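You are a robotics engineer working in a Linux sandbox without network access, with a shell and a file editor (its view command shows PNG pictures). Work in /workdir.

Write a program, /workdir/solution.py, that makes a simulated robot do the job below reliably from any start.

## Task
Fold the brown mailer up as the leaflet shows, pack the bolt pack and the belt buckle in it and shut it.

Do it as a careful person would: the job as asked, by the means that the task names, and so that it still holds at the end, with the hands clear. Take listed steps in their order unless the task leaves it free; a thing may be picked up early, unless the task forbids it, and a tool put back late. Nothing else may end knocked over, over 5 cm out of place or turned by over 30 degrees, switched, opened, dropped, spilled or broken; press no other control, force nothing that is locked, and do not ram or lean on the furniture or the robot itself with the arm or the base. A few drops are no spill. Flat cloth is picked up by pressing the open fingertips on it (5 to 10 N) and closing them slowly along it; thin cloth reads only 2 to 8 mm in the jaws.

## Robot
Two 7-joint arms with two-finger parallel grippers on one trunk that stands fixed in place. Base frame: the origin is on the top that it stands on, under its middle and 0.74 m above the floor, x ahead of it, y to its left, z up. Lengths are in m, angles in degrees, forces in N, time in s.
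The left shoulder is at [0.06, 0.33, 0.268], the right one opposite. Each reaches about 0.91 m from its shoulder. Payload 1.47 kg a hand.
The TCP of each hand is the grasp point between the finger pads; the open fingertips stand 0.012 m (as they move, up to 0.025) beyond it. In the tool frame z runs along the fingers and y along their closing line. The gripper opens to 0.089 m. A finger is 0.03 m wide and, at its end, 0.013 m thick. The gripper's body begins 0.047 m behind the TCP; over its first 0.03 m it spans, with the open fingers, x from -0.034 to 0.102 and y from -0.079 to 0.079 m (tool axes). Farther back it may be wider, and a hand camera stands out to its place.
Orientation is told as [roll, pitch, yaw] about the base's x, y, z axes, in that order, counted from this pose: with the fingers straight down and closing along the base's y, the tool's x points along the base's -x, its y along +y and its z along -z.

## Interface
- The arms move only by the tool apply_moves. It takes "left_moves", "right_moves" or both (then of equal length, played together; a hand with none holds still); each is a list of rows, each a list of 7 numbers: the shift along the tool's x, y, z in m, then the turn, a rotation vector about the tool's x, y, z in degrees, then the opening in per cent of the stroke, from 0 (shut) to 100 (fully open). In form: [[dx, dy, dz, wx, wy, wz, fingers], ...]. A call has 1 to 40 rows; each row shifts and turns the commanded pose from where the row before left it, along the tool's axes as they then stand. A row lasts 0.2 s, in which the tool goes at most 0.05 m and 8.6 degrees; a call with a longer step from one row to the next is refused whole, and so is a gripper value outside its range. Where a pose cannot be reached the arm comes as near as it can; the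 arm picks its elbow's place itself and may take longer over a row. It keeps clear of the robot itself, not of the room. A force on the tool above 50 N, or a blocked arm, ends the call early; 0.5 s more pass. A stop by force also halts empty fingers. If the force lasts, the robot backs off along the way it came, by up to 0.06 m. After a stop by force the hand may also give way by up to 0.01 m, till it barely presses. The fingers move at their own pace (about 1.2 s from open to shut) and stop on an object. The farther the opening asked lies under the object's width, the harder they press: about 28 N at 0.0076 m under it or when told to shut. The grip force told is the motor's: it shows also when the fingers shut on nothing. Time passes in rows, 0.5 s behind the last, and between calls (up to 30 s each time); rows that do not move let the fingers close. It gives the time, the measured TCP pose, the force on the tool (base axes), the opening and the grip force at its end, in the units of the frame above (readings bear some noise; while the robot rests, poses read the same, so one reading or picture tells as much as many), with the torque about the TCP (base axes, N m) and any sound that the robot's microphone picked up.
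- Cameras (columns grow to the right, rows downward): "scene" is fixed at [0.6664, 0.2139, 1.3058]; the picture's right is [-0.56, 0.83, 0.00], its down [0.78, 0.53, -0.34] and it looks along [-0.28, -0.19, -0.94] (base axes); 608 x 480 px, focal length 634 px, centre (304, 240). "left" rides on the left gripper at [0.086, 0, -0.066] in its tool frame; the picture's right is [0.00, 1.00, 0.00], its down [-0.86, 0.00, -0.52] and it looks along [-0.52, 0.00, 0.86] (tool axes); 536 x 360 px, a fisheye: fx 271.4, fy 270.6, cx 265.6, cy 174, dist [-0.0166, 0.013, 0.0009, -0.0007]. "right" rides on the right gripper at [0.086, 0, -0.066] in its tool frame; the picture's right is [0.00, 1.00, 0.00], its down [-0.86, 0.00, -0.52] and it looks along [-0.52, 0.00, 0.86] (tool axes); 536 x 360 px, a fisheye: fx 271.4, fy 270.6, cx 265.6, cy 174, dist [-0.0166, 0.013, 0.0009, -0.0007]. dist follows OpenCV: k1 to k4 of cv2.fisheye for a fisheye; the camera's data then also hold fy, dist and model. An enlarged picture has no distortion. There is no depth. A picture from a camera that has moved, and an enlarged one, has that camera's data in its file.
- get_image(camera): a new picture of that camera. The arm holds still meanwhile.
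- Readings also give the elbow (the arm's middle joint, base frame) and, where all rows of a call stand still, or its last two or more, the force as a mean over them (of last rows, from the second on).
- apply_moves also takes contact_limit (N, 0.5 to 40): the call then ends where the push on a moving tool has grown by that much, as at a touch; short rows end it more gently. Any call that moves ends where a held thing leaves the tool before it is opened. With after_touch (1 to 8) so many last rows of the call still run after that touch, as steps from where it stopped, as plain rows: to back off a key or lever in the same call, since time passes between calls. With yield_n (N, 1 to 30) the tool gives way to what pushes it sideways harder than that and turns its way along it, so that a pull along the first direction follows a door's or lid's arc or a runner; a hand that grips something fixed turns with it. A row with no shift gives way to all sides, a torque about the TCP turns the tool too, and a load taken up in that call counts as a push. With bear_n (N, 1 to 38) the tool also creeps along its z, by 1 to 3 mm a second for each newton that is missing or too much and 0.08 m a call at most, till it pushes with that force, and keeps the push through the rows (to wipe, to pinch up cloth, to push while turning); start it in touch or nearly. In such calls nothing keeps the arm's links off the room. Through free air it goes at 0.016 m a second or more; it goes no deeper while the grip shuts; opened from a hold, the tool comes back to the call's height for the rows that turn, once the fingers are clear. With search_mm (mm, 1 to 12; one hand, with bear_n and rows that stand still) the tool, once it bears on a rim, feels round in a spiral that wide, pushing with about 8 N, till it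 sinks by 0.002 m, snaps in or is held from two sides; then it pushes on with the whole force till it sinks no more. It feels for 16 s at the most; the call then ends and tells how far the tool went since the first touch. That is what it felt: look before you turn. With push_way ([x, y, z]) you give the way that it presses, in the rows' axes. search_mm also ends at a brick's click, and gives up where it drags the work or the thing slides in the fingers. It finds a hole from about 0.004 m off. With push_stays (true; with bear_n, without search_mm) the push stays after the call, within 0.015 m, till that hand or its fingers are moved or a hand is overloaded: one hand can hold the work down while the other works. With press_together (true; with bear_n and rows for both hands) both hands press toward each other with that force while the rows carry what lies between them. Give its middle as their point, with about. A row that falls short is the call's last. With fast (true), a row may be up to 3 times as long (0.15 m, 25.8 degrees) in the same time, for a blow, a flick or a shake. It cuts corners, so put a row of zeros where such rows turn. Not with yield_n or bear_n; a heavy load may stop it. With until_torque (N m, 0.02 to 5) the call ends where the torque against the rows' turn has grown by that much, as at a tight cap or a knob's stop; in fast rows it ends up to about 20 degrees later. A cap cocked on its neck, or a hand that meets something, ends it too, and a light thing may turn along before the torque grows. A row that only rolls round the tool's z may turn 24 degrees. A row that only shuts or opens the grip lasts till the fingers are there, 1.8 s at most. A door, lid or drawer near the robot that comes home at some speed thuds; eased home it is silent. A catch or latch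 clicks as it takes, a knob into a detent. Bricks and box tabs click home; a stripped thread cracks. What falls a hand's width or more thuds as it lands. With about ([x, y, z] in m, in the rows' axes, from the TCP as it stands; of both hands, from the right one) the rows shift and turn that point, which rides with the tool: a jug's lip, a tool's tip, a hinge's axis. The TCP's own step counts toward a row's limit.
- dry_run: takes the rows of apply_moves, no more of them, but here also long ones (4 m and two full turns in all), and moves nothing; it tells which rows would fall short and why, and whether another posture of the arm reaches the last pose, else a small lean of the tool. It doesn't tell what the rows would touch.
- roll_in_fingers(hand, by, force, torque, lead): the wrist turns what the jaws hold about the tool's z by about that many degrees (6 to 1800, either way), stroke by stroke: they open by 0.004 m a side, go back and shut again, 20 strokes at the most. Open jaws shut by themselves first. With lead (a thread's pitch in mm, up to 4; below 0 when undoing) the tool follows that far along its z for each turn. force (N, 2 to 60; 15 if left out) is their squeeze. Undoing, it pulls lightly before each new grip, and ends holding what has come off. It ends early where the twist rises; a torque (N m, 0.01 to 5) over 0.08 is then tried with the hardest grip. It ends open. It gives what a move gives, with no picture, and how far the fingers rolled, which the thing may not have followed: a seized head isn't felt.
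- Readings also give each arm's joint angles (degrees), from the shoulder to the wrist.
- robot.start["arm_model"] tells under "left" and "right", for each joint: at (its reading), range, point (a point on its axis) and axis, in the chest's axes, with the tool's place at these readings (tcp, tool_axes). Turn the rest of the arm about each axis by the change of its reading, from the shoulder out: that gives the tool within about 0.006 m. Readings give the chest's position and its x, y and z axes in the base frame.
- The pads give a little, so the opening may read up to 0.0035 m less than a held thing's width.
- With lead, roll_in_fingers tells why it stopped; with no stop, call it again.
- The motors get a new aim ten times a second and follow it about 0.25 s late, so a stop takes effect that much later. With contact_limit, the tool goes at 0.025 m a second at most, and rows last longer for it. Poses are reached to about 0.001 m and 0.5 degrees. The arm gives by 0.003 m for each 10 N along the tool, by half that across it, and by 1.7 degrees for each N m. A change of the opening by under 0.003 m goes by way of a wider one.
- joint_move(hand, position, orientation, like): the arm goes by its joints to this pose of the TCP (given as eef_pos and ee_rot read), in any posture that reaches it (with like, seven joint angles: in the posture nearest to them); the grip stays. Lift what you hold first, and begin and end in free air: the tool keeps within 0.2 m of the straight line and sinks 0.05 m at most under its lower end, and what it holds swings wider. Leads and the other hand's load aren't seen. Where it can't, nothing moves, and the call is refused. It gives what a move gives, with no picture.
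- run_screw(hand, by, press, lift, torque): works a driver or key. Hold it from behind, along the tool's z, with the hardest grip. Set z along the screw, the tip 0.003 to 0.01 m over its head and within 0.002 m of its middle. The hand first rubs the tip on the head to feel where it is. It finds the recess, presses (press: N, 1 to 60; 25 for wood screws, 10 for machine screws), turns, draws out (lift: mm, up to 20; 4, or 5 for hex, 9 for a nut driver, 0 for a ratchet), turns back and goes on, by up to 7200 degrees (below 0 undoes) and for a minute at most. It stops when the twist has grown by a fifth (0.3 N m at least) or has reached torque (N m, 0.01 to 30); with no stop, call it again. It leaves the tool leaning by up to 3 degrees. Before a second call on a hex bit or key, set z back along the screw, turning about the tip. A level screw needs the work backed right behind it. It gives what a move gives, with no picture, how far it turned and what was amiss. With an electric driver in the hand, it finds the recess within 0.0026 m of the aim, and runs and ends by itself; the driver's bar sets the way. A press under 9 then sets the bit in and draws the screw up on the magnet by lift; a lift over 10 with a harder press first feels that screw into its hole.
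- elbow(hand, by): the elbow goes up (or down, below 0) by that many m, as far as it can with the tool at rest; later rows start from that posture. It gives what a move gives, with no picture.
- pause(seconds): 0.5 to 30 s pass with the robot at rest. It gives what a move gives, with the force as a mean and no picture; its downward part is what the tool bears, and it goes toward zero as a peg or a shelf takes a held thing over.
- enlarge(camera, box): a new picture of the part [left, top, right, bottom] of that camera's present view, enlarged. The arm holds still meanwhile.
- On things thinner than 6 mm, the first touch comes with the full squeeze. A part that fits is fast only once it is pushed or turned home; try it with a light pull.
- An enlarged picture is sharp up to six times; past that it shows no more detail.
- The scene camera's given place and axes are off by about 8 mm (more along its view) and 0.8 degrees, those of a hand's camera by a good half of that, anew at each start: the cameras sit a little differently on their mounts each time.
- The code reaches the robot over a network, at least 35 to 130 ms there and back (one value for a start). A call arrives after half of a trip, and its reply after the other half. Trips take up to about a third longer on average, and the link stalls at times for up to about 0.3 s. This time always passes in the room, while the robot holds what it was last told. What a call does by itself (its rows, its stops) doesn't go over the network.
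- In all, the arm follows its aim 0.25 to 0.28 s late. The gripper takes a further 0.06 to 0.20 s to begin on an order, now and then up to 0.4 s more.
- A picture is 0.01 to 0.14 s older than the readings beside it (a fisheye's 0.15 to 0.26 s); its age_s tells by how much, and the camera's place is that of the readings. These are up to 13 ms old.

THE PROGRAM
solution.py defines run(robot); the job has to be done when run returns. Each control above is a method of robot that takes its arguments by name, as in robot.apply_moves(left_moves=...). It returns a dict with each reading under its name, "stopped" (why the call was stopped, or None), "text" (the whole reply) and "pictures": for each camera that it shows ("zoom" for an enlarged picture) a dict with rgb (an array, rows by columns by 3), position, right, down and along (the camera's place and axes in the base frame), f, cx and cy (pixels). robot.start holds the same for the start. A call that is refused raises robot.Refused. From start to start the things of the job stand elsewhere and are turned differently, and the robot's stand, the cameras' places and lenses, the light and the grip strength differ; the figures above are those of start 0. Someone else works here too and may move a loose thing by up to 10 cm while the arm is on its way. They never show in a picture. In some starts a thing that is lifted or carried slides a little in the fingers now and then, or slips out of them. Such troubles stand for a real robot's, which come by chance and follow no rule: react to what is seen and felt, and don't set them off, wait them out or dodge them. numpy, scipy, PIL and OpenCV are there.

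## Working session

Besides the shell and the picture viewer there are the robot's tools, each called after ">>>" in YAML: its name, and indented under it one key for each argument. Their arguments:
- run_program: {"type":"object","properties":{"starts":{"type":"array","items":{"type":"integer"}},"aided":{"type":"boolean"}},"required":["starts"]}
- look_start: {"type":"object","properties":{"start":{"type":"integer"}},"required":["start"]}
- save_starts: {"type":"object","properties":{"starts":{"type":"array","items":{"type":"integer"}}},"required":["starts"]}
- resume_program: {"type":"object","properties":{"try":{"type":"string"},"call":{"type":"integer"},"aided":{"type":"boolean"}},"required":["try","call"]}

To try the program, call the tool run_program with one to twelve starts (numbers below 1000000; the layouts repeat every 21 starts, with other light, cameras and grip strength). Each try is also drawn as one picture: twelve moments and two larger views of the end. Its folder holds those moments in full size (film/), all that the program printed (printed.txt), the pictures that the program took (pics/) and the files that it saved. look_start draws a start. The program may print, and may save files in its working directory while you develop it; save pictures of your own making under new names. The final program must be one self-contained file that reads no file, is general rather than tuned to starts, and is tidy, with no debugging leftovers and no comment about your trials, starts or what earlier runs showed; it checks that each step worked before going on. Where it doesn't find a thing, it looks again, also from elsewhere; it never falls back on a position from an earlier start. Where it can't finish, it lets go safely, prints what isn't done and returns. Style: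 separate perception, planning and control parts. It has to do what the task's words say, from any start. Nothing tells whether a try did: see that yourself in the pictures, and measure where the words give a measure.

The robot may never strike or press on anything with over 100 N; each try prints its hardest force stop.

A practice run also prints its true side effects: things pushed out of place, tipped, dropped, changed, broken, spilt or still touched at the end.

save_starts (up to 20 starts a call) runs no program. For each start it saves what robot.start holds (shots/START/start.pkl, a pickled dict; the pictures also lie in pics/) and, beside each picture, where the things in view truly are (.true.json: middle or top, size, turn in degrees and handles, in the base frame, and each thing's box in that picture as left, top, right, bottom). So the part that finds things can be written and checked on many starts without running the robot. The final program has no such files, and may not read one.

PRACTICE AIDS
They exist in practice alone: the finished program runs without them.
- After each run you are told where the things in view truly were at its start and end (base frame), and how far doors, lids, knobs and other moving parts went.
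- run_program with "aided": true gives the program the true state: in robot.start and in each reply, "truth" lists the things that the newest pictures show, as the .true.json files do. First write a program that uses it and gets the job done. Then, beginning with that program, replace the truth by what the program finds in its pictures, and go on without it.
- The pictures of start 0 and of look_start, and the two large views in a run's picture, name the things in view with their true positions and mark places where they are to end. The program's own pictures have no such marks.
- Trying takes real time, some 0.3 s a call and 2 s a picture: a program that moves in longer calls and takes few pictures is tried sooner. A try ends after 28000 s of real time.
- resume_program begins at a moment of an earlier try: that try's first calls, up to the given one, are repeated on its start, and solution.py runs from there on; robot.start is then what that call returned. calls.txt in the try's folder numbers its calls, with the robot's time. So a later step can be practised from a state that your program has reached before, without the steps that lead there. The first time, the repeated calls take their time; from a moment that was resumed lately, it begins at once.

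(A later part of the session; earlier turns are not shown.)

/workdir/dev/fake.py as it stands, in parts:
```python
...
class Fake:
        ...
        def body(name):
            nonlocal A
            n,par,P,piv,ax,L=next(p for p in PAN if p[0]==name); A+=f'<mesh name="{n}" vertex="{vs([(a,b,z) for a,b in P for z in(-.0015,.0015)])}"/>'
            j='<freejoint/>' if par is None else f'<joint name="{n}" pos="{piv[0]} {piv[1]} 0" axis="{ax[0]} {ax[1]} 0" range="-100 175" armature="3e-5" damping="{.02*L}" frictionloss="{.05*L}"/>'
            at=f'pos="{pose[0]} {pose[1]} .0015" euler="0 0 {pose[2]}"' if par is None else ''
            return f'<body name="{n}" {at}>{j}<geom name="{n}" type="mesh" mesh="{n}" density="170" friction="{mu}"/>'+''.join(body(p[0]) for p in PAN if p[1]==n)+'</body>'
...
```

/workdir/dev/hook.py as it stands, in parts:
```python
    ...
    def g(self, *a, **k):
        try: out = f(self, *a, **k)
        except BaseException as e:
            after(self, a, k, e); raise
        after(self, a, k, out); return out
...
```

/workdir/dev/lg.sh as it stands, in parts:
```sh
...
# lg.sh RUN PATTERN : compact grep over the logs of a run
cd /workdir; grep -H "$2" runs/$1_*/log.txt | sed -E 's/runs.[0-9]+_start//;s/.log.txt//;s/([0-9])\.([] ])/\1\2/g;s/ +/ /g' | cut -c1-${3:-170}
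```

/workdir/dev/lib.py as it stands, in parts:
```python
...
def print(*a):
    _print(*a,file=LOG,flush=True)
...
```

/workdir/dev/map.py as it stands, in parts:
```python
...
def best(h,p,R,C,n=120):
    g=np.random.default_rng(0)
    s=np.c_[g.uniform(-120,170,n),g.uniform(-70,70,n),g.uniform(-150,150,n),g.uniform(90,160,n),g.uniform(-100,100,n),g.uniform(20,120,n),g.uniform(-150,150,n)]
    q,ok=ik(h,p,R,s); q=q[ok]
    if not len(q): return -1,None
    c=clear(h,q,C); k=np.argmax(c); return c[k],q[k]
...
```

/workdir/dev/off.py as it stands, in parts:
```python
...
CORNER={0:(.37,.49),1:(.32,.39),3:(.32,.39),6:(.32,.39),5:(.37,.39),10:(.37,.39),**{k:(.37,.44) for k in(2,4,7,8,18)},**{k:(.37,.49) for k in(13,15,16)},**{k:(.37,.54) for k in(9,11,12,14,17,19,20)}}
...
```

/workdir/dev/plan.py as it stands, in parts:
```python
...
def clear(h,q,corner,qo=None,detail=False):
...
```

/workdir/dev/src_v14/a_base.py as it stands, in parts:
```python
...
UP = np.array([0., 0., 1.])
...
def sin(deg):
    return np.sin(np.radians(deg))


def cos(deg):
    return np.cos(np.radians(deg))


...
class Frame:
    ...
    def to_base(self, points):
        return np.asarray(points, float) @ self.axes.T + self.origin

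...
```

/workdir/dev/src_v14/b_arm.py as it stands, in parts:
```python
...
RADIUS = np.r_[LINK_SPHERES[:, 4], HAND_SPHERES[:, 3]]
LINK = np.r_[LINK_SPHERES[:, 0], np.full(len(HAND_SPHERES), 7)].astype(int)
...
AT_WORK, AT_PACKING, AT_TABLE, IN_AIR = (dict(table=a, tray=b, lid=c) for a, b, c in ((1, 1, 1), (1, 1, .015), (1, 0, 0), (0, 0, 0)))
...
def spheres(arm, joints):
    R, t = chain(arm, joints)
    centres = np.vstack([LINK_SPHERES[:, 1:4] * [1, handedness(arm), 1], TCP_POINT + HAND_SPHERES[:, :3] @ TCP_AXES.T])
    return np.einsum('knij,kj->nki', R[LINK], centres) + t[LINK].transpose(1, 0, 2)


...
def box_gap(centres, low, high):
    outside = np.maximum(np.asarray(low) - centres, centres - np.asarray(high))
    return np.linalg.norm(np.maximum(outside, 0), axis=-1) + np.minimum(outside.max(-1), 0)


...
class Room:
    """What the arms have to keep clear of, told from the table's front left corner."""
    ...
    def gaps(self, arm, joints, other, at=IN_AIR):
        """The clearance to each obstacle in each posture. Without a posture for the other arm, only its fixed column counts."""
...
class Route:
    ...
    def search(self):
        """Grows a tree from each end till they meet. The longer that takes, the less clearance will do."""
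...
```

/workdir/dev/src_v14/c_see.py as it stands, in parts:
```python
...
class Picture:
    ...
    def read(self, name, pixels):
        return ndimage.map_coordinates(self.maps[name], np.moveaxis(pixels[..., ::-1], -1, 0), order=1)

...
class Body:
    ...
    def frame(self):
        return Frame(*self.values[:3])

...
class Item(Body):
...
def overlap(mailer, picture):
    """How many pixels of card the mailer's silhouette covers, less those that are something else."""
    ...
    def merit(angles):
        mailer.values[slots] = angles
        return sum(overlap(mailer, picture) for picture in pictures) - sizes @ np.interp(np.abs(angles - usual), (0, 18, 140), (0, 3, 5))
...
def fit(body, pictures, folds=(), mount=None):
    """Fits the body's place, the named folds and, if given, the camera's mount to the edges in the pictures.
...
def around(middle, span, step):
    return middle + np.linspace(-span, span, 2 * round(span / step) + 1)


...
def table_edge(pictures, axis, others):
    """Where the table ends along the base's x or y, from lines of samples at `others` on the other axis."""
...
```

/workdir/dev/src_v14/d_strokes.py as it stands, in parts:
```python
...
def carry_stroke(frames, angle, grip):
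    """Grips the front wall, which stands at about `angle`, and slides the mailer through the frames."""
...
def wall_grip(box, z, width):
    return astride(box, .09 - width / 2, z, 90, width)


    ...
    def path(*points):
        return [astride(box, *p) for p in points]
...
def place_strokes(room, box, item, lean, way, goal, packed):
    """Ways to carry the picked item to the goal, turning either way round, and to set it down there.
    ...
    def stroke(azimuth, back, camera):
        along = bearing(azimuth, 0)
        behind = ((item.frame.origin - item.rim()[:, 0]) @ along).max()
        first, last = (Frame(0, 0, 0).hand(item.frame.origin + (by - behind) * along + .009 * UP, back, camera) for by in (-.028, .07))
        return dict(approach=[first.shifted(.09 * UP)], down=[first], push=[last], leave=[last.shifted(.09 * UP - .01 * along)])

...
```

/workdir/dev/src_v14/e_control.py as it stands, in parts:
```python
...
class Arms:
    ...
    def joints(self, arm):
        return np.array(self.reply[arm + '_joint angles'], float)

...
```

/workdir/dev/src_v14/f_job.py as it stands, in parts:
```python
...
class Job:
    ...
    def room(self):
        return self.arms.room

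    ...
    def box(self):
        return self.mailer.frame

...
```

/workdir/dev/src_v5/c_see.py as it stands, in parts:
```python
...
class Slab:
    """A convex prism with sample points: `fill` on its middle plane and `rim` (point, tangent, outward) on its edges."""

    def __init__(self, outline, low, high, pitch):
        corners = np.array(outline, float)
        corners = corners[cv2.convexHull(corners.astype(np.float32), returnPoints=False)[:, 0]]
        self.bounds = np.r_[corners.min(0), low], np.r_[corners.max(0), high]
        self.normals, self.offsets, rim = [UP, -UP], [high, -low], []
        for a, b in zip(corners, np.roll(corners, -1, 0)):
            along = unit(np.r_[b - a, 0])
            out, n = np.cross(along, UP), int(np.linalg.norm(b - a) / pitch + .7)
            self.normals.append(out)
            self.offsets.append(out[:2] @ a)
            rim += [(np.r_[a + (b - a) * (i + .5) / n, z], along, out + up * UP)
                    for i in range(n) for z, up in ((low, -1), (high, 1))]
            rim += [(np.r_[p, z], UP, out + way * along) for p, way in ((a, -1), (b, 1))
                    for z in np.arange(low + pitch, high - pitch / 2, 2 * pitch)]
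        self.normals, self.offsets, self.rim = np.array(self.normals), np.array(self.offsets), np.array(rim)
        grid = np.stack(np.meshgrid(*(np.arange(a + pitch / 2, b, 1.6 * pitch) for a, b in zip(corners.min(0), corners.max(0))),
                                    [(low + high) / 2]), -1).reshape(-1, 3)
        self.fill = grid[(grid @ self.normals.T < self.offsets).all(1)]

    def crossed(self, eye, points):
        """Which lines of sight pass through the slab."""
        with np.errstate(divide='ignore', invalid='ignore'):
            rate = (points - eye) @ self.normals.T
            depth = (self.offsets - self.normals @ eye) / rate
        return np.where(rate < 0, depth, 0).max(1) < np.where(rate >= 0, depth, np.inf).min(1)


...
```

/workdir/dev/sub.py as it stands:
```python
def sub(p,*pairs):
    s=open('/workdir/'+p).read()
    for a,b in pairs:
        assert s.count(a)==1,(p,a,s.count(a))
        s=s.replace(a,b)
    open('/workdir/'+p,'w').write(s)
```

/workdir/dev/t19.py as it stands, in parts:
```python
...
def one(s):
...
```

```bash
cd /workdir; cat src/[a-f]_*.py > solution.py; cp solution.py dev/solution_v14.py; grep -H "TEXT\|NEAR\|OFF\|DEV\|SWING\|ROUTE\|SHORT\|DRY" runs/079_*/log.txt | sed 's/runs.079_start//; s/.log.txt//' | cut -c1-210 | head -60; grep -n -B22 -A14 "TROUBLE" runs/079_start160/log.txt | cut -c1-170
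```

```text
150:   DEV [-14. -14.  30. 159.  57.  52. 124.] [-10. -20.  64. 168.  51.  17. 156.] [ -2. -17.  54. 169.  41.  14. 163.] J4max 168
150:   DEV [  4. -17.  38. 162.  19.  33.  -6.] [-11. -44.  83. 152.  59.  54. 147.] [ -6. -29.  78. 154.  46.  42. 156.] J4max 172
150:   DEV [ 77. -12. -40. 158. -14.  32.  -7.] [  96.   -2.  -30.  150.   -2.   32. -142.] [  87.   -2.  -21.  150.   -2.   32. -142.] J4max 158
152:   OFF t27 l way [  28.    3.    8.  103.   -0.   74. -144.] [  5.  -7.  56. 107.  -4.  97. -96.] [ 11.  -6.  50. 108.  -5.  97. -95.] moved 0.009 gap 0.002 #0 odd 0
153:   DEV [-54. -23. 117. 146.  44.  31. 156.] [-12. -20.  70. 144.  27.  46. 168.] [-17. -28.  75. 144.  36.  50. 160.] J4max 147
153:   DEV [-14. -14.  31. 159.  57.  52. 124.] [-11. -20.  65. 167.  51.  17. 157.] [ -3. -17.  55. 168.  42.  14. 163.] J4max 167
153:   DEV [  3. -17.  38. 162.  20.  32.  -5.] [-11. -44.  83. 152.  59.  54. 147.] [ -6. -29.  78. 154.  46.  42. 157.] J4max 172
153:   DEV [ 76. -12. -39. 158. -14.  32.  -8.] [  94.   -2.  -28.  150.   -2.   32. -142.] [  86.   -2.  -20.  150.   -2.   32. -142.] J4max 158
156:   DEV [ 117.   61. -125.  162.   40.   90.  -25.] [ 121.   55. -107.  173.   59.   75.  -26.] [ 143.   32. -136.  176.   36.   54.   -8.] J4max 173
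156:   NEAR 0.012 [ 143.   32. -136.  176.   36.   54.   -8.]
156:   NEAR 0.012 [ 143.   32. -136.  176.   36.   54.   -8.]
156:   DEV [ 110.   62. -131.  167.   45.   71.   30.] [ 105.   42. -107.  172.   65.   45.   25.] [ 126.   25. -134.  175.   39.   28.   42.] J4max 172
156:   DEV [ 126.   25. -134.  175.   39.   28.   42.] [ 168.   22. -132.  163.   29.   35.  -21.] [ 158.   28. -120.  163.   40.   39.  -29.] J4max 175
157:   OFF t30 l way [  64.    6.  -42.  103.    4.   72. -159.] [  27.    2.   41.  116.   27.   47. -140.] [  48.    2.   21.  116.   28.   47. -140.] moved 0.030 gap -0.000 #0 odd 0
158:   OFF t30 l goal [  59.  -35.  -33.  124.  -18.   87. -148.] [ 14. -43.  25. 138.  17.  83.  31.] [ 15. -43.  25. 138.  17.  83.  32.] moved 0.002 gap 0.006 #0 odd 0
158:   DEV [ 79.  59.  -2.  44.   2.  78. 113.] [ 80.  64.  -2.  50.   2.  66. 113.] [ 70.  65.  18.  50. -18.  67. 120.] J4max 50
160:   DEV [-36. -11.  53. 153.  59.  52. 125.] [-34. -23.  85. 160.  59.  21. 150.] [-28. -16.  78. 162.  46.  16. 158.] J4max 160
160:   DEV [ 76.   9.  -0. 143. 126. -16.  95.] [ 53.  -4.  18. 140. 158. -27.  58.] [ 63.  -4.   9. 140. 155. -27.  60.] J4max 143
160:   DEV [-41. -51.  37. 168.  32.  61.  78.] [-44. -25.  51. 173.  42.  29.  77.] [-36. -22.  41. 174.  33.  27.  83.] J4max 173
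164:   ROUTE l 0.020 4 [-130.   44.   94.   96.  -44.   88.  147.] [-143.  -43.  -20.  116.   25.  138.  100.]
164:   DEV [ 75.   6.  -1. 148. 121. -14.  98.] [ 56.  -7.  12. 143. 160. -26.  53.] [ 65.  -7.   5. 143. 156. -26.  58.] J4max 147
164:   SWING Refused('it found no way there; nothing moved')
164:   OFF t813 l goal [ 46. -20. -34. 126. -12.  71.  17.] [ 12. -51.  70. 161.  69.  38. 146.] [ 46. -20. -34. 126. -12.  71.  17.] moved 0.520 gap 0.044 #0 odd 5
165:   OFF t29 l way [  48.  -14.   -9.  114.   -2.   80. -141.] [ 26. -28.  15. 128.  14.  81. -81.] [ 27. -28.  14. 128.  13.  81. -80.] moved 0.002 gap 0.006 #0 odd 0
223-  t467 r go_to<prepare  F[0 0 0] w0.0000  
224-  t467 r prepare fold_ears<f [ -20   54   42   84    8   89 -129]
225-  t470 r fold_ears<f  F[-1  0  0] w0.0000  
226-  t473 r fold_ears<f  F[0 0 0] w0.0000  
227-  t487 r fold_ears<f  F[ 1 -1 -1] w0.0000  
228-  t490 r prepare fold_ears<f [ -63   76   68  105  -26   93 -154]
229-  t492 r fold_ears<f  F[0 0 0] w0.0000  
230-  t497 r fold_ears<f  F[ 3 -1  1] w0.0000  
231-  t511 r fold_ears<f  F[0 0 0] w0.0000  
232-  t513 r prepare pictures<find_mailer [ -32   40   64   91   -2  103 -130]
233-   fit p29 mailer 0.83 
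234-   fit p29 mailer 0.83 
235-   fit p29 mailer 0.83 
236- SEEN p29 [  0.2728  -0.067  148.0021] err None fw=89/? bw=85/? l=-36/? rfe=90/? rbe=90/? row=90/? rwt=90/? riw=90/? lfe=88/? lbe=88/? 
237-STEP 10 locking the second side wall t514 
238-  t517 r prepare roll_wall<f [-22  45  32  88   8  91 -52]
239-  t521 r roll_wall<f  F[1 0 0] w0.0000  
240-  t526 r roll_wall<f  F[ 2 -1  3] w0.0279  
241-  t528 r roll_wall<f  F[ 2 -3 11] w0.0189  
242-  t534 r roll_wall<f  F[0 0 2] w0.0278  
243-  t538 r roll_wall<f  F[0 1 1] w0.0339  
244-  t541 r roll_wall<f  F[ 2 -1 -2] w0.0143  
245:TROUBLE Trouble('the right hand has not got the rolled side wall')
246-  t544 r withdraw<recover  F[0 1 1] w0.0353  
247-  t546 r withdraw<recover  F[ 0 -1  0] w0.0353  
248-  t548 r prepare pictures<find_mailer [ -8 -24  35 124  20  86  32]
249-   fit p30 mailer 0.53 
250-   fit p30 mailer 0.53 
251-   fit p30 mailer 0.53 
252-   fit p30 mailer 0.00 
253-   fit p30 mailer 0.00 
254-   fit p30 mailer 0.00 
255-  t552 r prepare pictures<find_mailer [  0 -24  36 124  16  84  12]
256-   fit p31 mailer 0.63 
257-   fit p31 mailer 0.63 
258-   fit p31 mailer 0.63 
259- SEEN p31 [  0.2759  -0.069  145.4818] err None fw=89/? bw=85/? l=-36/? rfe=90/? rbe=90/? row=90/? rwt=90/? riw=90/? lfe=88/? lbe=88/? low=55/? lwt=60/? liw=40/? 
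```

```bash
cd /workdir; export OMP_NUM_THREADS=1 OPENBLAS_NUM_THREADS=1; grep -H "^STEP 1 " runs/079_*/log.txt | sed 's/runs.079_start//; s/.log.txt.STEP 1 looking round//' | tr '\n' ';'; cat > dev/t145.py <<'E'
exec(open("/workdir/dev/off.py").read())
for f in sorted(glob.glob('/workdir/runs/079*/joints.txt')):
    s=int(f.split('start')[1].split('/')[0]); room=Room(*CORNER[s%21]); n=0
    for l in open(f):
        w=l.split(); v=np.array(w[3:],float); q0,want,q=v[:7],v[7:14],v[14:21]; arm='left' if w[1]=='l' else 'right'
        L=np.linspace(q0,q,20); G=room.gaps(arm,L,None)[:10]; g=G.min(0)
        if g.min()<.02:
            k=G.min(1).argmin(); C=spheres(arm,L[g.argmin()])[0]; i=(box_gap(C,*room.fixed[k])-RADIUS)[2:].argmin()+2
            print(s,v[-1],w[1],'#%d'%k,'sphere',i,np.round(1000*g[::2]).astype(int),np.round(q0[:4]),np.round(q[:4]),'e%.3f'%v[21])
E
python3 dev/t145.py
```

```text
150 t19 room 0.319 0.390;152 t19 room 0.369 0.390;153 t19 room 0.320 0.389;154 t18 room 0.369 0.440;156 t21 room 0.368 0.539;157 t19 room 0.368 0.389;158 t20 room 0.369 0.541;160 t20 room 0.368 0.490;163 t20 room 0.370 0.490;164 t21 room 0.369 0.541;165 t20 room 0.369 0.444;168 t21 room 0.367 0.490;152 27.4 l #0 sphere 16 [ 1  3  5  7 10 13 16 20 24 28] [ 28.   3.   8. 103.] [ 11.  -6.  50. 108.] e0.009
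154 75.0 r #6 sphere 11 [54 50 46 43 39 35 31 27 21 15] [ 155.   43. -129.  150.] [ 154.   54. -122.  158.] e0.007
154 746.5 l #0 sphere 44 [49 53 57 61 66 71 70 54 39 25] [-15. -46.  40. 147.] [-29. -31.  28. 163.] e0.010
156 2.2 r #7 sphere 7 [151 139 125 108  99  81  53  12 -27 -56] [ 28.  10.  12. 101.] [ 78. -59. -45. 151.] e0.001
156 8.0 r #7 sphere 7 [-59 -57 -39 -16 -16 -10  -5  -3   4  14] [ 78. -58. -45. 151.] [ 27. -40.  17. 138.] e0.004
156 11.9 r #7 sphere 10 [19 21 23 27 30 35 39 45 50 57] [ 27. -40.  17. 138.] [  1. -43.  45. 129.] e0.001
156 31.6 l #0 sphere 18 [19 41 65 66 58 52 49 49 54 60] [ 44. -38. -31. 131.] [ -4. -51.  36. 137.] e0.001
156 727.0 r #8 sphere 14 [62 56 50 45 39 34 28 23 20 18] [  96.   48. -134.  154.] [ 117.   61. -125.  162.] e0.014
156 752.1 r #7 sphere 6 [16 19 18 20 25 33 42 53 65 79] [ 135.   30. -136.  154.] [ 87.  -4. -92. 124.] e0.013
156 828.4 l #8 sphere 14 [86 78 71 64 55 46 37 29 21 15] [ 95.  33. -72. 116.] [ 110.   62. -131.  167.] e0.016
157 30.1 l #0 sphere 16 [ 1  5 10 16 21 27 33 39 46 52] [ 64.   6. -42. 103.] [ 48.   2.  21. 116.] e0.030
158 1.9 r #7 sphere 7 [122 109 100  81  65  50  19 -12 -40 -58] [ 36. -10.   4. 115.] [ 78. -58. -45. 151.] e0.001
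158 7.6 r #7 sphere 7 [-59 -57 -39 -16 -16 -10  -6  -3   3  13] [ 78. -58. -45. 151.] [ 26. -40.  17. 138.] e0.006
158 11.6 r #7 sphere 10 [19 21 24 27 31 35 40 46 52 58] [ 26. -40.  17. 138.] [  0. -43.  46. 129.] e0.002
158 29.9 l #0 sphere 17 [ 6 21 37 55 74 80 71 64 59 56] [ 59. -35. -33. 124.] [ 15. -43.  25. 138.] e0.002
160 1.8 r #7 sphere 7 [100  99 100  92  81  70  61  52  38  28] [ 49. -18. -11. 117.] [ 78. -58. -45. 151.] e0.001
160 7.5 r #7 sphere 11 [20 22 22 20 19 25 37 48 58 68] [ 78. -58. -45. 151.] [ 27. -41.  17. 139.] e0.005
163 7.6 r #7 sphere 11 [20 22 23 21 20 26 38 49 59 67] [ 78. -58. -45. 151.] [ 26. -40.  17. 138.] e0.005
164 2.3 r #7 sphere 7 [156 144 126 109  99  76  54  14 -25 -56] [ 26.   7.  13. 102.] [ 77. -58. -45. 151.] e0.003
164 7.9 r #7 sphere 7 [-60 -55 -37 -15 -16  -9  -5  -2   4  14] [ 77. -58. -45. 151.] [ 27. -40.  16. 138.] e0.003
164 11.9 r #7 sphere 10 [20 21 23 26 30 34 39 44 50 56] [ 27. -40.  16. 138.] [  1. -43.  45. 129.] e0.001
165 28.8 l #0 sphere 16 [ 4  6 10 12 14 17 22 29 36 44] [ 48. -14.  -9. 114.] [ 27. -28.  14. 128.] e0.002
165 737.6 r #0 sphere 44 [59 53 48 43 38 33 29 24 21 18] [53. 35. 25. 83.] [62. 52. 21. 70.] e0.003
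168 1.5 r #7 sphere 7 [106  95  84  73  63  53  44  36  28  22] [ 81. -29. -49. 124.] [ 78. -58. -45. 151.] e0.001
168 7.1 r #7 sphere 7 [19 22 22 21 20 27 39 50 60 68] [ 78. -58. -45. 151.] [ 26. -40.  17. 138.] e0.005
168 346.3 r #6 sphere 11 [12 25 34 45 56 68 63 61 63 68] [ 153.   54. -112.  156.] [ 100.   38. -130.  139.] e0.017
```

```bash
cd /workdir; sed -n 1,32p solution.py; echo ...; grep -n -i -E "(#|\"\"\").*\b(trial|tried|try|tries|run|runs|debug|todo|earlier|layout|starts?|practice|truth|sim)" solution.py | cut -c1-170; echo; grep -n "open(\|pickle\|truth\|imwrite\|savez" solution.py; awk 'length>135{print FILENAME": "FNR": "length}' solution.py; grep -n "^# =====" solution.py; grep -c "" solution.py; grep -n "print(" solution.py
```

```text
"""Folds a roll-end mailer, packs a bolt pack and a belt buckle in it and shuts it."""
import re
from contextlib import suppress
from functools import partial
from itertools import islice, product
from operator import itemgetter

import cv2
import numpy as np
from scipy import ndimage
from scipy.spatial.distance import cdist
from scipy.spatial.transform import Rotation

OTHER = {'left': 'right', 'right': 'left'}
UP = np.array([0., 0., 1.])


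class Trouble(Exception):
    """A step cannot be done, or did not work."""


class NoWay(Trouble):
    """Trouble that is known before anything has moved."""


# ====================================================================== geometry

def sin(deg):
    return np.sin(np.radians(deg))


def cos(deg):
...
828:    """The frames of a mailer that slides from start to goal and turns by `by` on the way."""
917:    """Pinches the lid's wing and leads the back wall and the lid from `start` through these pairs of their angles."""
1248:        """Brings the hand to the start of one of the strokes, in a posture that suits all of it, and gives that stroke.
1451:        """Each step: its name, the folds to look at again before another try, the method and its arguments."""

solution.py: 300: 140
solution.py: 682: 137
solution.py: 853: 137
solution.py: 987: 136
solution.py: 1528: 140
solution.py: 1683: 137
26:# ====================================================================== geometry
129:# ====================================================================== the mailer
164:# ====================================================================== planning: the arms
438:# ====================================================================== perception: pictures
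509:# ====================================================================== perception: shapes
648:# ====================================================================== perception: finding and fitting
806:# ====================================================================== planning: the strokes
1160:# ====================================================================== control
1425:# ====================================================================== the job
1890
1357:                print(trouble)
1542:                print(trouble)
1880:            print(f'Trouble in {name}: {trouble}')
1887:                print(f'Trouble in letting go: {trouble}')
1888:        print('Not done: ' + ', '.join(name for name, *_ in steps) + '.')
1890:        print('The mailer is folded, packed and shut.')
```

```bash
cd /workdir; awk 'length>130{print FILENAME":"FNR": "$0}' src/*.py
```

```text
src/b_arm.py:33: AT_WORK, AT_PACKING, AT_TABLE, IN_AIR = (dict(table=a, tray=b, lid=c) for a, b, c in ((1, 1, 1), (1, 1, .015), (1, 0, 0), (0, 0, 0)))
src/b_arm.py:139:         gaps += [(box_gap(c, (.044, y, -1), (.076, y, .132)) - .051 - RADIUS)[:, LINK == 7].min(1) for y in (.33, -.33)]    # the arms' feet
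src/c_see.py:77:     """A convex prism with sample points: `fill` and `outline` on its middle plane, `rim` (point, tangent, outward) on its edges."""
src/c_see.py:188:         return [(colour, self.frame.to_base(np.stack(np.meshgrid(np.linspace(*u, 6), np.linspace(*v, 4), top), -1).reshape(-1, 3)))
src/c_see.py:240:     """Turns the folds to where the silhouette suits the pictures best. Each stays at its expected angle unless the gain is clear."""
src/c_see.py:247:         return sum(overlap(mailer, picture) for picture in pictures) - sizes @ np.interp(np.abs(angles - usual), (0, 18, 140), (0, 3, 5))
src/c_see.py:252:     """For the rim points on the silhouette: their indices, their normals, the nearest edges in the picture, and which have one."""
src/c_see.py:349:     if search(item, [picture], around(x, .028, .007), around(y, .028, .007), around(yaw, 12, 6)) > .45 and fit(item, [picture]) > .45:
src/d_strokes.py:50:     return max(((shift, (x, y)) for shift in (0, .02, .04, .06) for x in (.03, .06) for y in (-.05, -.02, .01)), key=lambda w: merit(*w))
src/d_strokes.py:91:         return box.hand(on_front_wall(.06, angle, .036), along * cos(skew) + U * sin(skew), U * cos(skew) - along * sin(skew), width)
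src/d_strokes.py:184:                 squeeze=path((.072, .022, 90, .025), (.078, .024, 90, .019)) + [wall_grip(box, .029, .009), wall_grip(box, .033, .002)],
src/d_strokes.py:314:         first, last = (Frame(0, 0, 0).hand(item.frame.origin + (by - behind) * along + .009 * UP, back, camera) for by in (-.028, .07))
src/d_strokes.py:336:         return box.hand((front - width / 2 * across) if front[2] > .07 else (rear + width / 2 * across), np.cross(across, U), U, width)
src/d_strokes.py:350:                                              (144, 104, .004, .07), (149, 112, 0, .062), (154, 110, 0, .062), (158, 107, 0, .062))],
src/e_control.py:220:             views = [view_stroke(np.array(target), azimuth, elevation, distance, roll, self.arms.aim[arm].width) for roll in rolls]
src/f_job.py:91:             there = np.linalg.norm(goal.origin - self.box.origin) < (.02 if self.hold else .01) and abs(by) < (7 if self.hold else 4)
src/f_job.py:106:                 arm, stroke = 'right', self.arms.prepare('right', carry_stroke(frames, angle, grip | dict(u=.035, lean=0)), either_way=True)
src/f_job.py:156:         self.arms.room = Room(table_edge(pictures, 0, np.arange(-.4, .36, .004)), table_edge(pictures, 1, np.arange(.12, .3, .002)))
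src/f_job.py:261:             press, leave = ([hand.shifted(self.box.axes @ (side * shift, 0, 0)) for hand in stroke[name]] for name in ('press', 'leave'))
src/f_job.py:269:         self.mailer.fix({(name, side): 90 for name in ('outer', 'top', 'inner', 'front ear', 'back ear')} | {'front': 90, 'back': 85})
src/f_job.py:371:                 strokes = [pick | rest for goal in group for rest in place_strokes(self.room, self.box, item, lean, way, goal, packed)]
```

```bash
cd /workdir && ls src && cmp solution.py dev/solution_v14.py && wc -l solution.py && awk 'length>130{print FILENAME": "FNR": "length}' src/[a-f]_*.py
```

```text
a_base.py
b_arm.py
c_see.py
d_strokes.py
e_control.py
f_job.py
1890 solution.py
src/b_arm.py: 33: 133
src/b_arm.py: 139: 140
src/c_see.py: 77: 132
src/c_see.py: 188: 131
src/c_see.py: 240: 133
src/c_see.py: 247: 137
src/c_see.py: 252: 131
src/c_see.py: 349: 134
src/d_strokes.py: 50: 137
src/d_strokes.py: 91: 133
src/d_strokes.py: 184: 136
src/d_strokes.py: 314: 135
src/d_strokes.py: 336: 135
src/d_strokes.py: 350: 132
src/e_control.py: 220: 131
src/f_job.py: 91: 133
src/f_job.py: 106: 140
src/f_job.py: 156: 132
src/f_job.py: 261: 137
src/f_job.py: 269: 134
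src/f_job.py: 371: 135
```

```bash
cd /workdir && for f in src/[a-f]_*.py; do echo "== $f"; awk 'length>130{print FNR": "$0}' $f; head -8 $f; done
```

```text
== src/a_base.py
"""Folds a roll-end mailer, packs a bolt pack and a belt buckle in it and shuts it."""
import re
from contextlib import suppress
from functools import partial
from itertools import islice, product
from operator import itemgetter

import cv2
== src/b_arm.py
33: AT_WORK, AT_PACKING, AT_TABLE, IN_AIR = (dict(table=a, tray=b, lid=c) for a, b, c in ((1, 1, 1), (1, 1, .015), (1, 0, 0), (0, 0, 0)))
139:         gaps += [(box_gap(c, (.044, y, -1), (.076, y, .132)) - .051 - RADIUS)[:, LINK == 7].min(1) for y in (.33, -.33)]    # the arms' feet


# ====================================================================== planning: the arms

# The right arm stretched upwards, from its shoulder; the left arm is its mirror image.
JOINT_POINTS = np.array([[0, 0, 0], [0, 0, 0], [0, 0, .293], [.0525, 0, .293], [-.025, 0, .6355],
                         [-.025, 0, .6355], [-.101, 0, .7325]])
TCP_POINT, TCP_AXES = np.array([-.101, 0, .8825]), np.diag([-1., -1., 1.])
== src/c_see.py
77:     """A convex prism with sample points: `fill` and `outline` on its middle plane, `rim` (point, tangent, outward) on its edges."""
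188:         return [(colour, self.frame.to_base(np.stack(np.meshgrid(np.linspace(*u, 6), np.linspace(*v, 4), top), -1).reshape(-1, 3)))
240:     """Turns the folds to where the silhouette suits the pictures best. Each stays at its expected angle unless the gain is clear."""
247:         return sum(overlap(mailer, picture) for picture in pictures) - sizes @ np.interp(np.abs(angles - usual), (0, 18, 140), (0, 3, 5))
252:     """For the rim points on the silhouette: their indices, their normals, the nearest edges in the picture, and which have one."""
349:     if search(item, [picture], around(x, .028, .007), around(y, .028, .007), around(yaw, 12, 6)) > .45 and fit(item, [picture]) > .45:


# ====================================================================== perception: pictures

def unclipped(rgb):
    """Makes up for overexposure: a colour that is at its limit is carried on as the other two suggest."""
    red, green, blue = rgb.astype(np.float32).transpose(2, 0, 1) + 1
    green = np.maximum(green, (green > 250) * np.where(blue < red, 1.3 * blue * (blue < 236), 1.16 * red * (red < 246)))
== src/d_strokes.py
50:     return max(((shift, (x, y)) for shift in (0, .02, .04, .06) for x in (.03, .06) for y in (-.05, -.02, .01)), key=lambda w: merit(*w))
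91:         return box.hand(on_front_wall(.06, angle, .036), along * cos(skew) + U * sin(skew), U * cos(skew) - along * sin(skew), width)
184:                 squeeze=path((.072, .022, 90, .025), (.078, .024, 90, .019)) + [wall_grip(box, .029, .009), wall_grip(box, .033, .002)],
314:         first, last = (Frame(0, 0, 0).hand(item.frame.origin + (by - behind) * along + .009 * UP, back, camera) for by in (-.028, .07))
336:         return box.hand((front - width / 2 * across) if front[2] > .07 else (rear + width / 2 * across), np.cross(across, U), U, width)
350:                                              (144, 104, .004, .07), (149, 112, 0, .062), (154, 110, 0, .062), (158, 107, 0, .062))],


# ====================================================================== planning: the strokes
# A stroke is a dict of paths of the hand, in the order of their use. It is laid out in the mailer's frame for the
# side at +u; a mirrored frame gives the other side.

OVER_ITEMS = dict(reach=.036)          # a grip on the front wall that stays above what is packed

== src/e_control.py
220:             views = [view_stroke(np.array(target), azimuth, elevation, distance, roll, self.arms.aim[arm].width) for roll in rolls]


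# ====================================================================== control

class Arms:
    """Moves the arms and keeps the newest readings."""

    def __init__(self, robot, room):
== src/f_job.py
91:             there = np.linalg.norm(goal.origin - self.box.origin) < (.02 if self.hold else .01) and abs(by) < (7 if self.hold else 4)
106:                 arm, stroke = 'right', self.arms.prepare('right', carry_stroke(frames, angle, grip | dict(u=.035, lean=0)), either_way=True)
156:         self.arms.room = Room(table_edge(pictures, 0, np.arange(-.4, .36, .004)), table_edge(pictures, 1, np.arange(.12, .3, .002)))
261:             press, leave = ([hand.shifted(self.box.axes @ (side * shift, 0, 0)) for hand in stroke[name]] for name in ('press', 'leave'))
269:         self.mailer.fix({(name, side): 90 for name in ('outer', 'top', 'inner', 'front ear', 'back ear')} | {'front': 90, 'back': 85})
371:                 strokes = [pick | rest for goal in group for rest in place_strokes(self.room, self.box, item, lean, way, goal, packed)]


# ====================================================================== the job

class Job:
    """The steps of the job. The left hand holds the mailer and the right hand folds it."""

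    def __init__(self, robot):
```

```bash
cd /workdir && cat > dev/wrap.py <<'EOF'
exec(open('dev/sub.py').read())
sub('src/b_arm.py',
 ("AT_WORK, AT_PACKING, AT_TABLE, IN_AIR = (dict(table=a, tray=b, lid=c) for a, b, c in ((1, 1, 1), (1, 1, .015), (1, 0, 0), (0, 0, 0)))",
  "AT_WORK, AT_PACKING, AT_TABLE, IN_AIR = (dict(table=a, tray=b, lid=c)\n                                         for a, b, c in ((1, 1, 1), (1, 1, .015), (1, 0, 0), (0, 0, 0)))"),
 ("        gaps += [(box_gap(c, (.044, y, -1), (.076, y, .132)) - .051 - RADIUS)[:, LINK == 7].min(1) for y in (.33, -.33)]    # the arms' feet",
  "        gaps += [(box_gap(c, (.044, y, -1), (.076, y, .132)) - .051 - RADIUS)[:, LINK == 7].min(1)    # the arms' feet\n                 for y in (.33, -.33)]"))
sub('src/c_see.py',
 ('"""A convex prism with sample points: `fill` and `outline` on its middle plane, `rim` (point, tangent, outward) on its edges."""',
  '"""A convex prism with sample points: `fill` and `outline` on its middle plane, and `rim` (point, tangent,\n    outward) on its edges."""'),
 ("        return [(colour, self.frame.to_base(np.stack(np.meshgrid(np.linspace(*u, 6), np.linspace(*v, 4), top), -1).reshape(-1, 3)))",
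  "        return [(colour,\n                 self.frame.to_base(np.stack(np.meshgrid(np.linspace(*u, 6), np.linspace(*v, 4), top), -1).reshape(-1, 3)))"),
 ('"""Turns the folds to where the silhouette suits the pictures best. Each stays at its expected angle unless the gain is clear."""',
  '"""Turns the folds to where the silhouette suits the pictures best.\n    Each stays at its expected angle unless the gain is clear."""'),
 ("        return sum(overlap(mailer, picture) for picture in pictures) - sizes @ np.interp(np.abs(angles - usual), (0, 18, 140), (0, 3, 5))",
  "        return (sum(overlap(mailer, picture) for picture in pictures)\n                - sizes @ np.interp(np.abs(angles - usual), (0, 18, 140), (0, 3, 5)))"),
 ('"""For the rim points on the silhouette: their indices, their normals, the nearest edges in the picture, and which have one."""',
  '"""For the rim points on the silhouette: their indices, their normals, the nearest edges in the picture,\n    and which have one."""'),
 ("    if search(item, [picture], around(x, .028, .007), around(y, .028, .007), around(yaw, 12, 6)) > .45 and fit(item, [picture]) > .45:",
  "    if (search(item, [picture], around(x, .028, .007), around(y, .028, .007), around(yaw, 12, 6)) > .45\n            and fit(item, [picture]) > .45):"))
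sub('src/d_strokes.py',
 ("for y in (-.05, -.02, .01)), key=lambda w: merit(*w))", "for y in (-.05, -.02, .01)),\n               key=lambda w: merit(*w))"),
 ("along * cos(skew) + U * sin(skew), U * cos(skew) - along * sin(skew), width)", "along * cos(skew) + U * sin(skew),\n                        U * cos(skew) - along * sin(skew), width)"),
 ("squeeze=path((.072, .022, 90, .025), (.078, .024, 90, .019)) + [wall_grip(box, .029, .009), wall_grip(box, .033, .002)],",
  "squeeze=(path((.072, .022, 90, .025), (.078, .024, 90, .019))\n                         + [wall_grip(box, .029, .009), wall_grip(box, .033, .002)]),"),
 ("+ .009 * UP, back, camera) for by in (-.028, .07))", "+ .009 * UP, back, camera)\n                       for by in (-.028, .07))"),
 ("(rear + width / 2 * across), np.cross(across, U), U, width)", "(rear + width / 2 * across),\n                        np.cross(across, U), U, width)"),
 ("(154, 110, 0, .062), (158, 107, 0, .062))],", "(154, 110, 0, .062),\n                                              (158, 107, 0, .062))],"))
sub('src/e_control.py',
 ("roll, self.arms.aim[arm].width) for roll in rolls]", "roll, self.arms.aim[arm].width)\n                     for roll in rolls]"))
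sub('src/f_job.py',
 ("there = np.linalg.norm(goal.origin - self.box.origin) < (.02 if self.hold else .01) and abs(by) < (7 if self.hold else 4)",
  "there = (np.linalg.norm(goal.origin - self.box.origin) < (.02 if self.hold else .01)\n                     and abs(by) < (7 if self.hold else 4))"),
 ("carry_stroke(frames, angle, grip | dict(u=.035, lean=0)), either_way=True)", "carry_stroke(frames, angle, grip | dict(u=.035, lean=0)),\n                                                         either_way=True)"),
 ("np.arange(-.4, .36, .004)), table_edge(pictures, 1,", "np.arange(-.4, .36, .004)),\n                              table_edge(pictures, 1,"),
 ("for hand in stroke[name]] for name in ('press', 'leave'))", "for hand in stroke[name]]\n                            for name in ('press', 'leave'))"),
 ("'front ear', 'back ear')} | {'front': 90, 'back': 85})", "'front ear', 'back ear')}\n                        | {'front': 90, 'back': 85})"),
 ("strokes = [pick | rest for goal in group for rest in place_strokes(", "strokes = [pick | rest for goal in group\n                           for rest in place_strokes("))
EOF
python3 dev/wrap.py && mv src/c_see.py src/b_see.py && mv src/b_arm.py src/c_arm.py && ls src && cat src/[a-f]_*.py > /tmp/new.py && awk 'length>130{print FNR": "length}' /tmp/new.py; python3 - <<'EOF'
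import ast,re
def norm(p):
    t=ast.parse(open(p).read())
    for n in ast.walk(t):
        if isinstance(n,(ast.FunctionDef,ast.ClassDef)) and ast.get_docstring(n):
            n.body[0].value.value=' '.join(n.body[0].value.value.split()).replace('and `rim`','`rim`')
    return [ast.dump(n) for n in t.body]
a,b=norm('/workdir/dev/solution_v14.py'),norm('/tmp/new.py')
print(len(a),len(b),sorted(a)==sorted(b))
# duplicate top-level names?
t=ast.parse(open('/tmp/new.py').read())
names=[]
for n in t.body:
    if isinstance(n,(ast.FunctionDef,ast.ClassDef)): names.append(n.name)
    elif isinstance(n,ast.Assign):
        for tg in n.targets:
            names+= [x.id for x in ast.walk(tg) if isinstance(x,ast.Name)]
import collections
print([k for k,v in collections.Counter(names).items() if v>1])
g={}
exec(compile(open('/tmp/new.py').read(),'new','exec'),g); print('imports ok', 'run' in g)
EOF
grep -n '^# =====' /tmp/new.py; cat dev/mk.sh; sed -n 1,15p dev/t19.py
```

```text
a_base.py
b_see.py
c_arm.py
d_strokes.py
e_control.py
f_job.py
127 127 True
[]
imports ok True
26:# ====================================================================== geometry
129:# ====================================================================== the mailer
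164:# ====================================================================== perception: pictures
235:# ====================================================================== perception: shapes
376:# ====================================================================== perception: finding and fitting
538:# ====================================================================== planning: the arms
814:# ====================================================================== planning: the strokes
1174:# ====================================================================== control
1440:# ====================================================================== the job
#!/bin/bash
cd /workdir; cat src/[a-f]_*.py dev/dbg.py dev/states.py dev/hook.py dev/$1.py > solution.py
# kinematic dry run of the whole job on saved starts
exec(open("/workdir/dev/off.py").read()); exec(open("/workdir/dev/fake.py").read()); import time,io,contextlib
from multiprocessing import Pool
def one(s):
    global table_edge,fit,search,locate_mailer,locate_item,best_postures
    R=Fake(s,physics=False); r=start(s); T={n:truth(r,n) for n in('brown mailer','bolt pack','belt buckle')}; buf=io.StringIO(); seen=set(); seen2=set(); t0=time.time(); low={}
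    for n in T:
        if T[n] is None: T[n]={'centre':[.2,.38 if 'buck' in n else -.25],'yaw':30}
    def put(b,n):
        if n not in seen: b.put(Frame(*T[n]['centre'][:2],T[n]['yaw'])); seen.add(n)
        return True
    table_edge=lambda p,a,o:CORNER[s%21][a]; fit=lambda *a,**k:1; search=lambda m,*a:put(m,'brown mailer'); locate_mailer=lambda *a:True; locate_item=lambda it,p,m,r,box:(put(it,it.name),setattr(it,'level',CARD*bool((np.abs(box.from_base(it.frame.origin)[:2])<(.09,.056)).all() and it.name in seen2)),seen2.add(it.name))[0]
    Eyes.picture=lambda e,a:None; Arms.feel=lambda *a:None; Arms.opening=lambda a,h:max(.003,a.reply[h+'_gripper_width']) if a.reply[h+'_gripper_width']<.03 else .03
    _am=R.apply_moves
    def am(**k):
```

```bash
cd /workdir && cat src/[a-f]_*.py > solution.py && cp solution.py dev/solution_v15.py && cp -r src dev/src_v15 && md5sum solution.py
```

```text
41c095cd7d6d859333d6711937052a1f  solution.py
```

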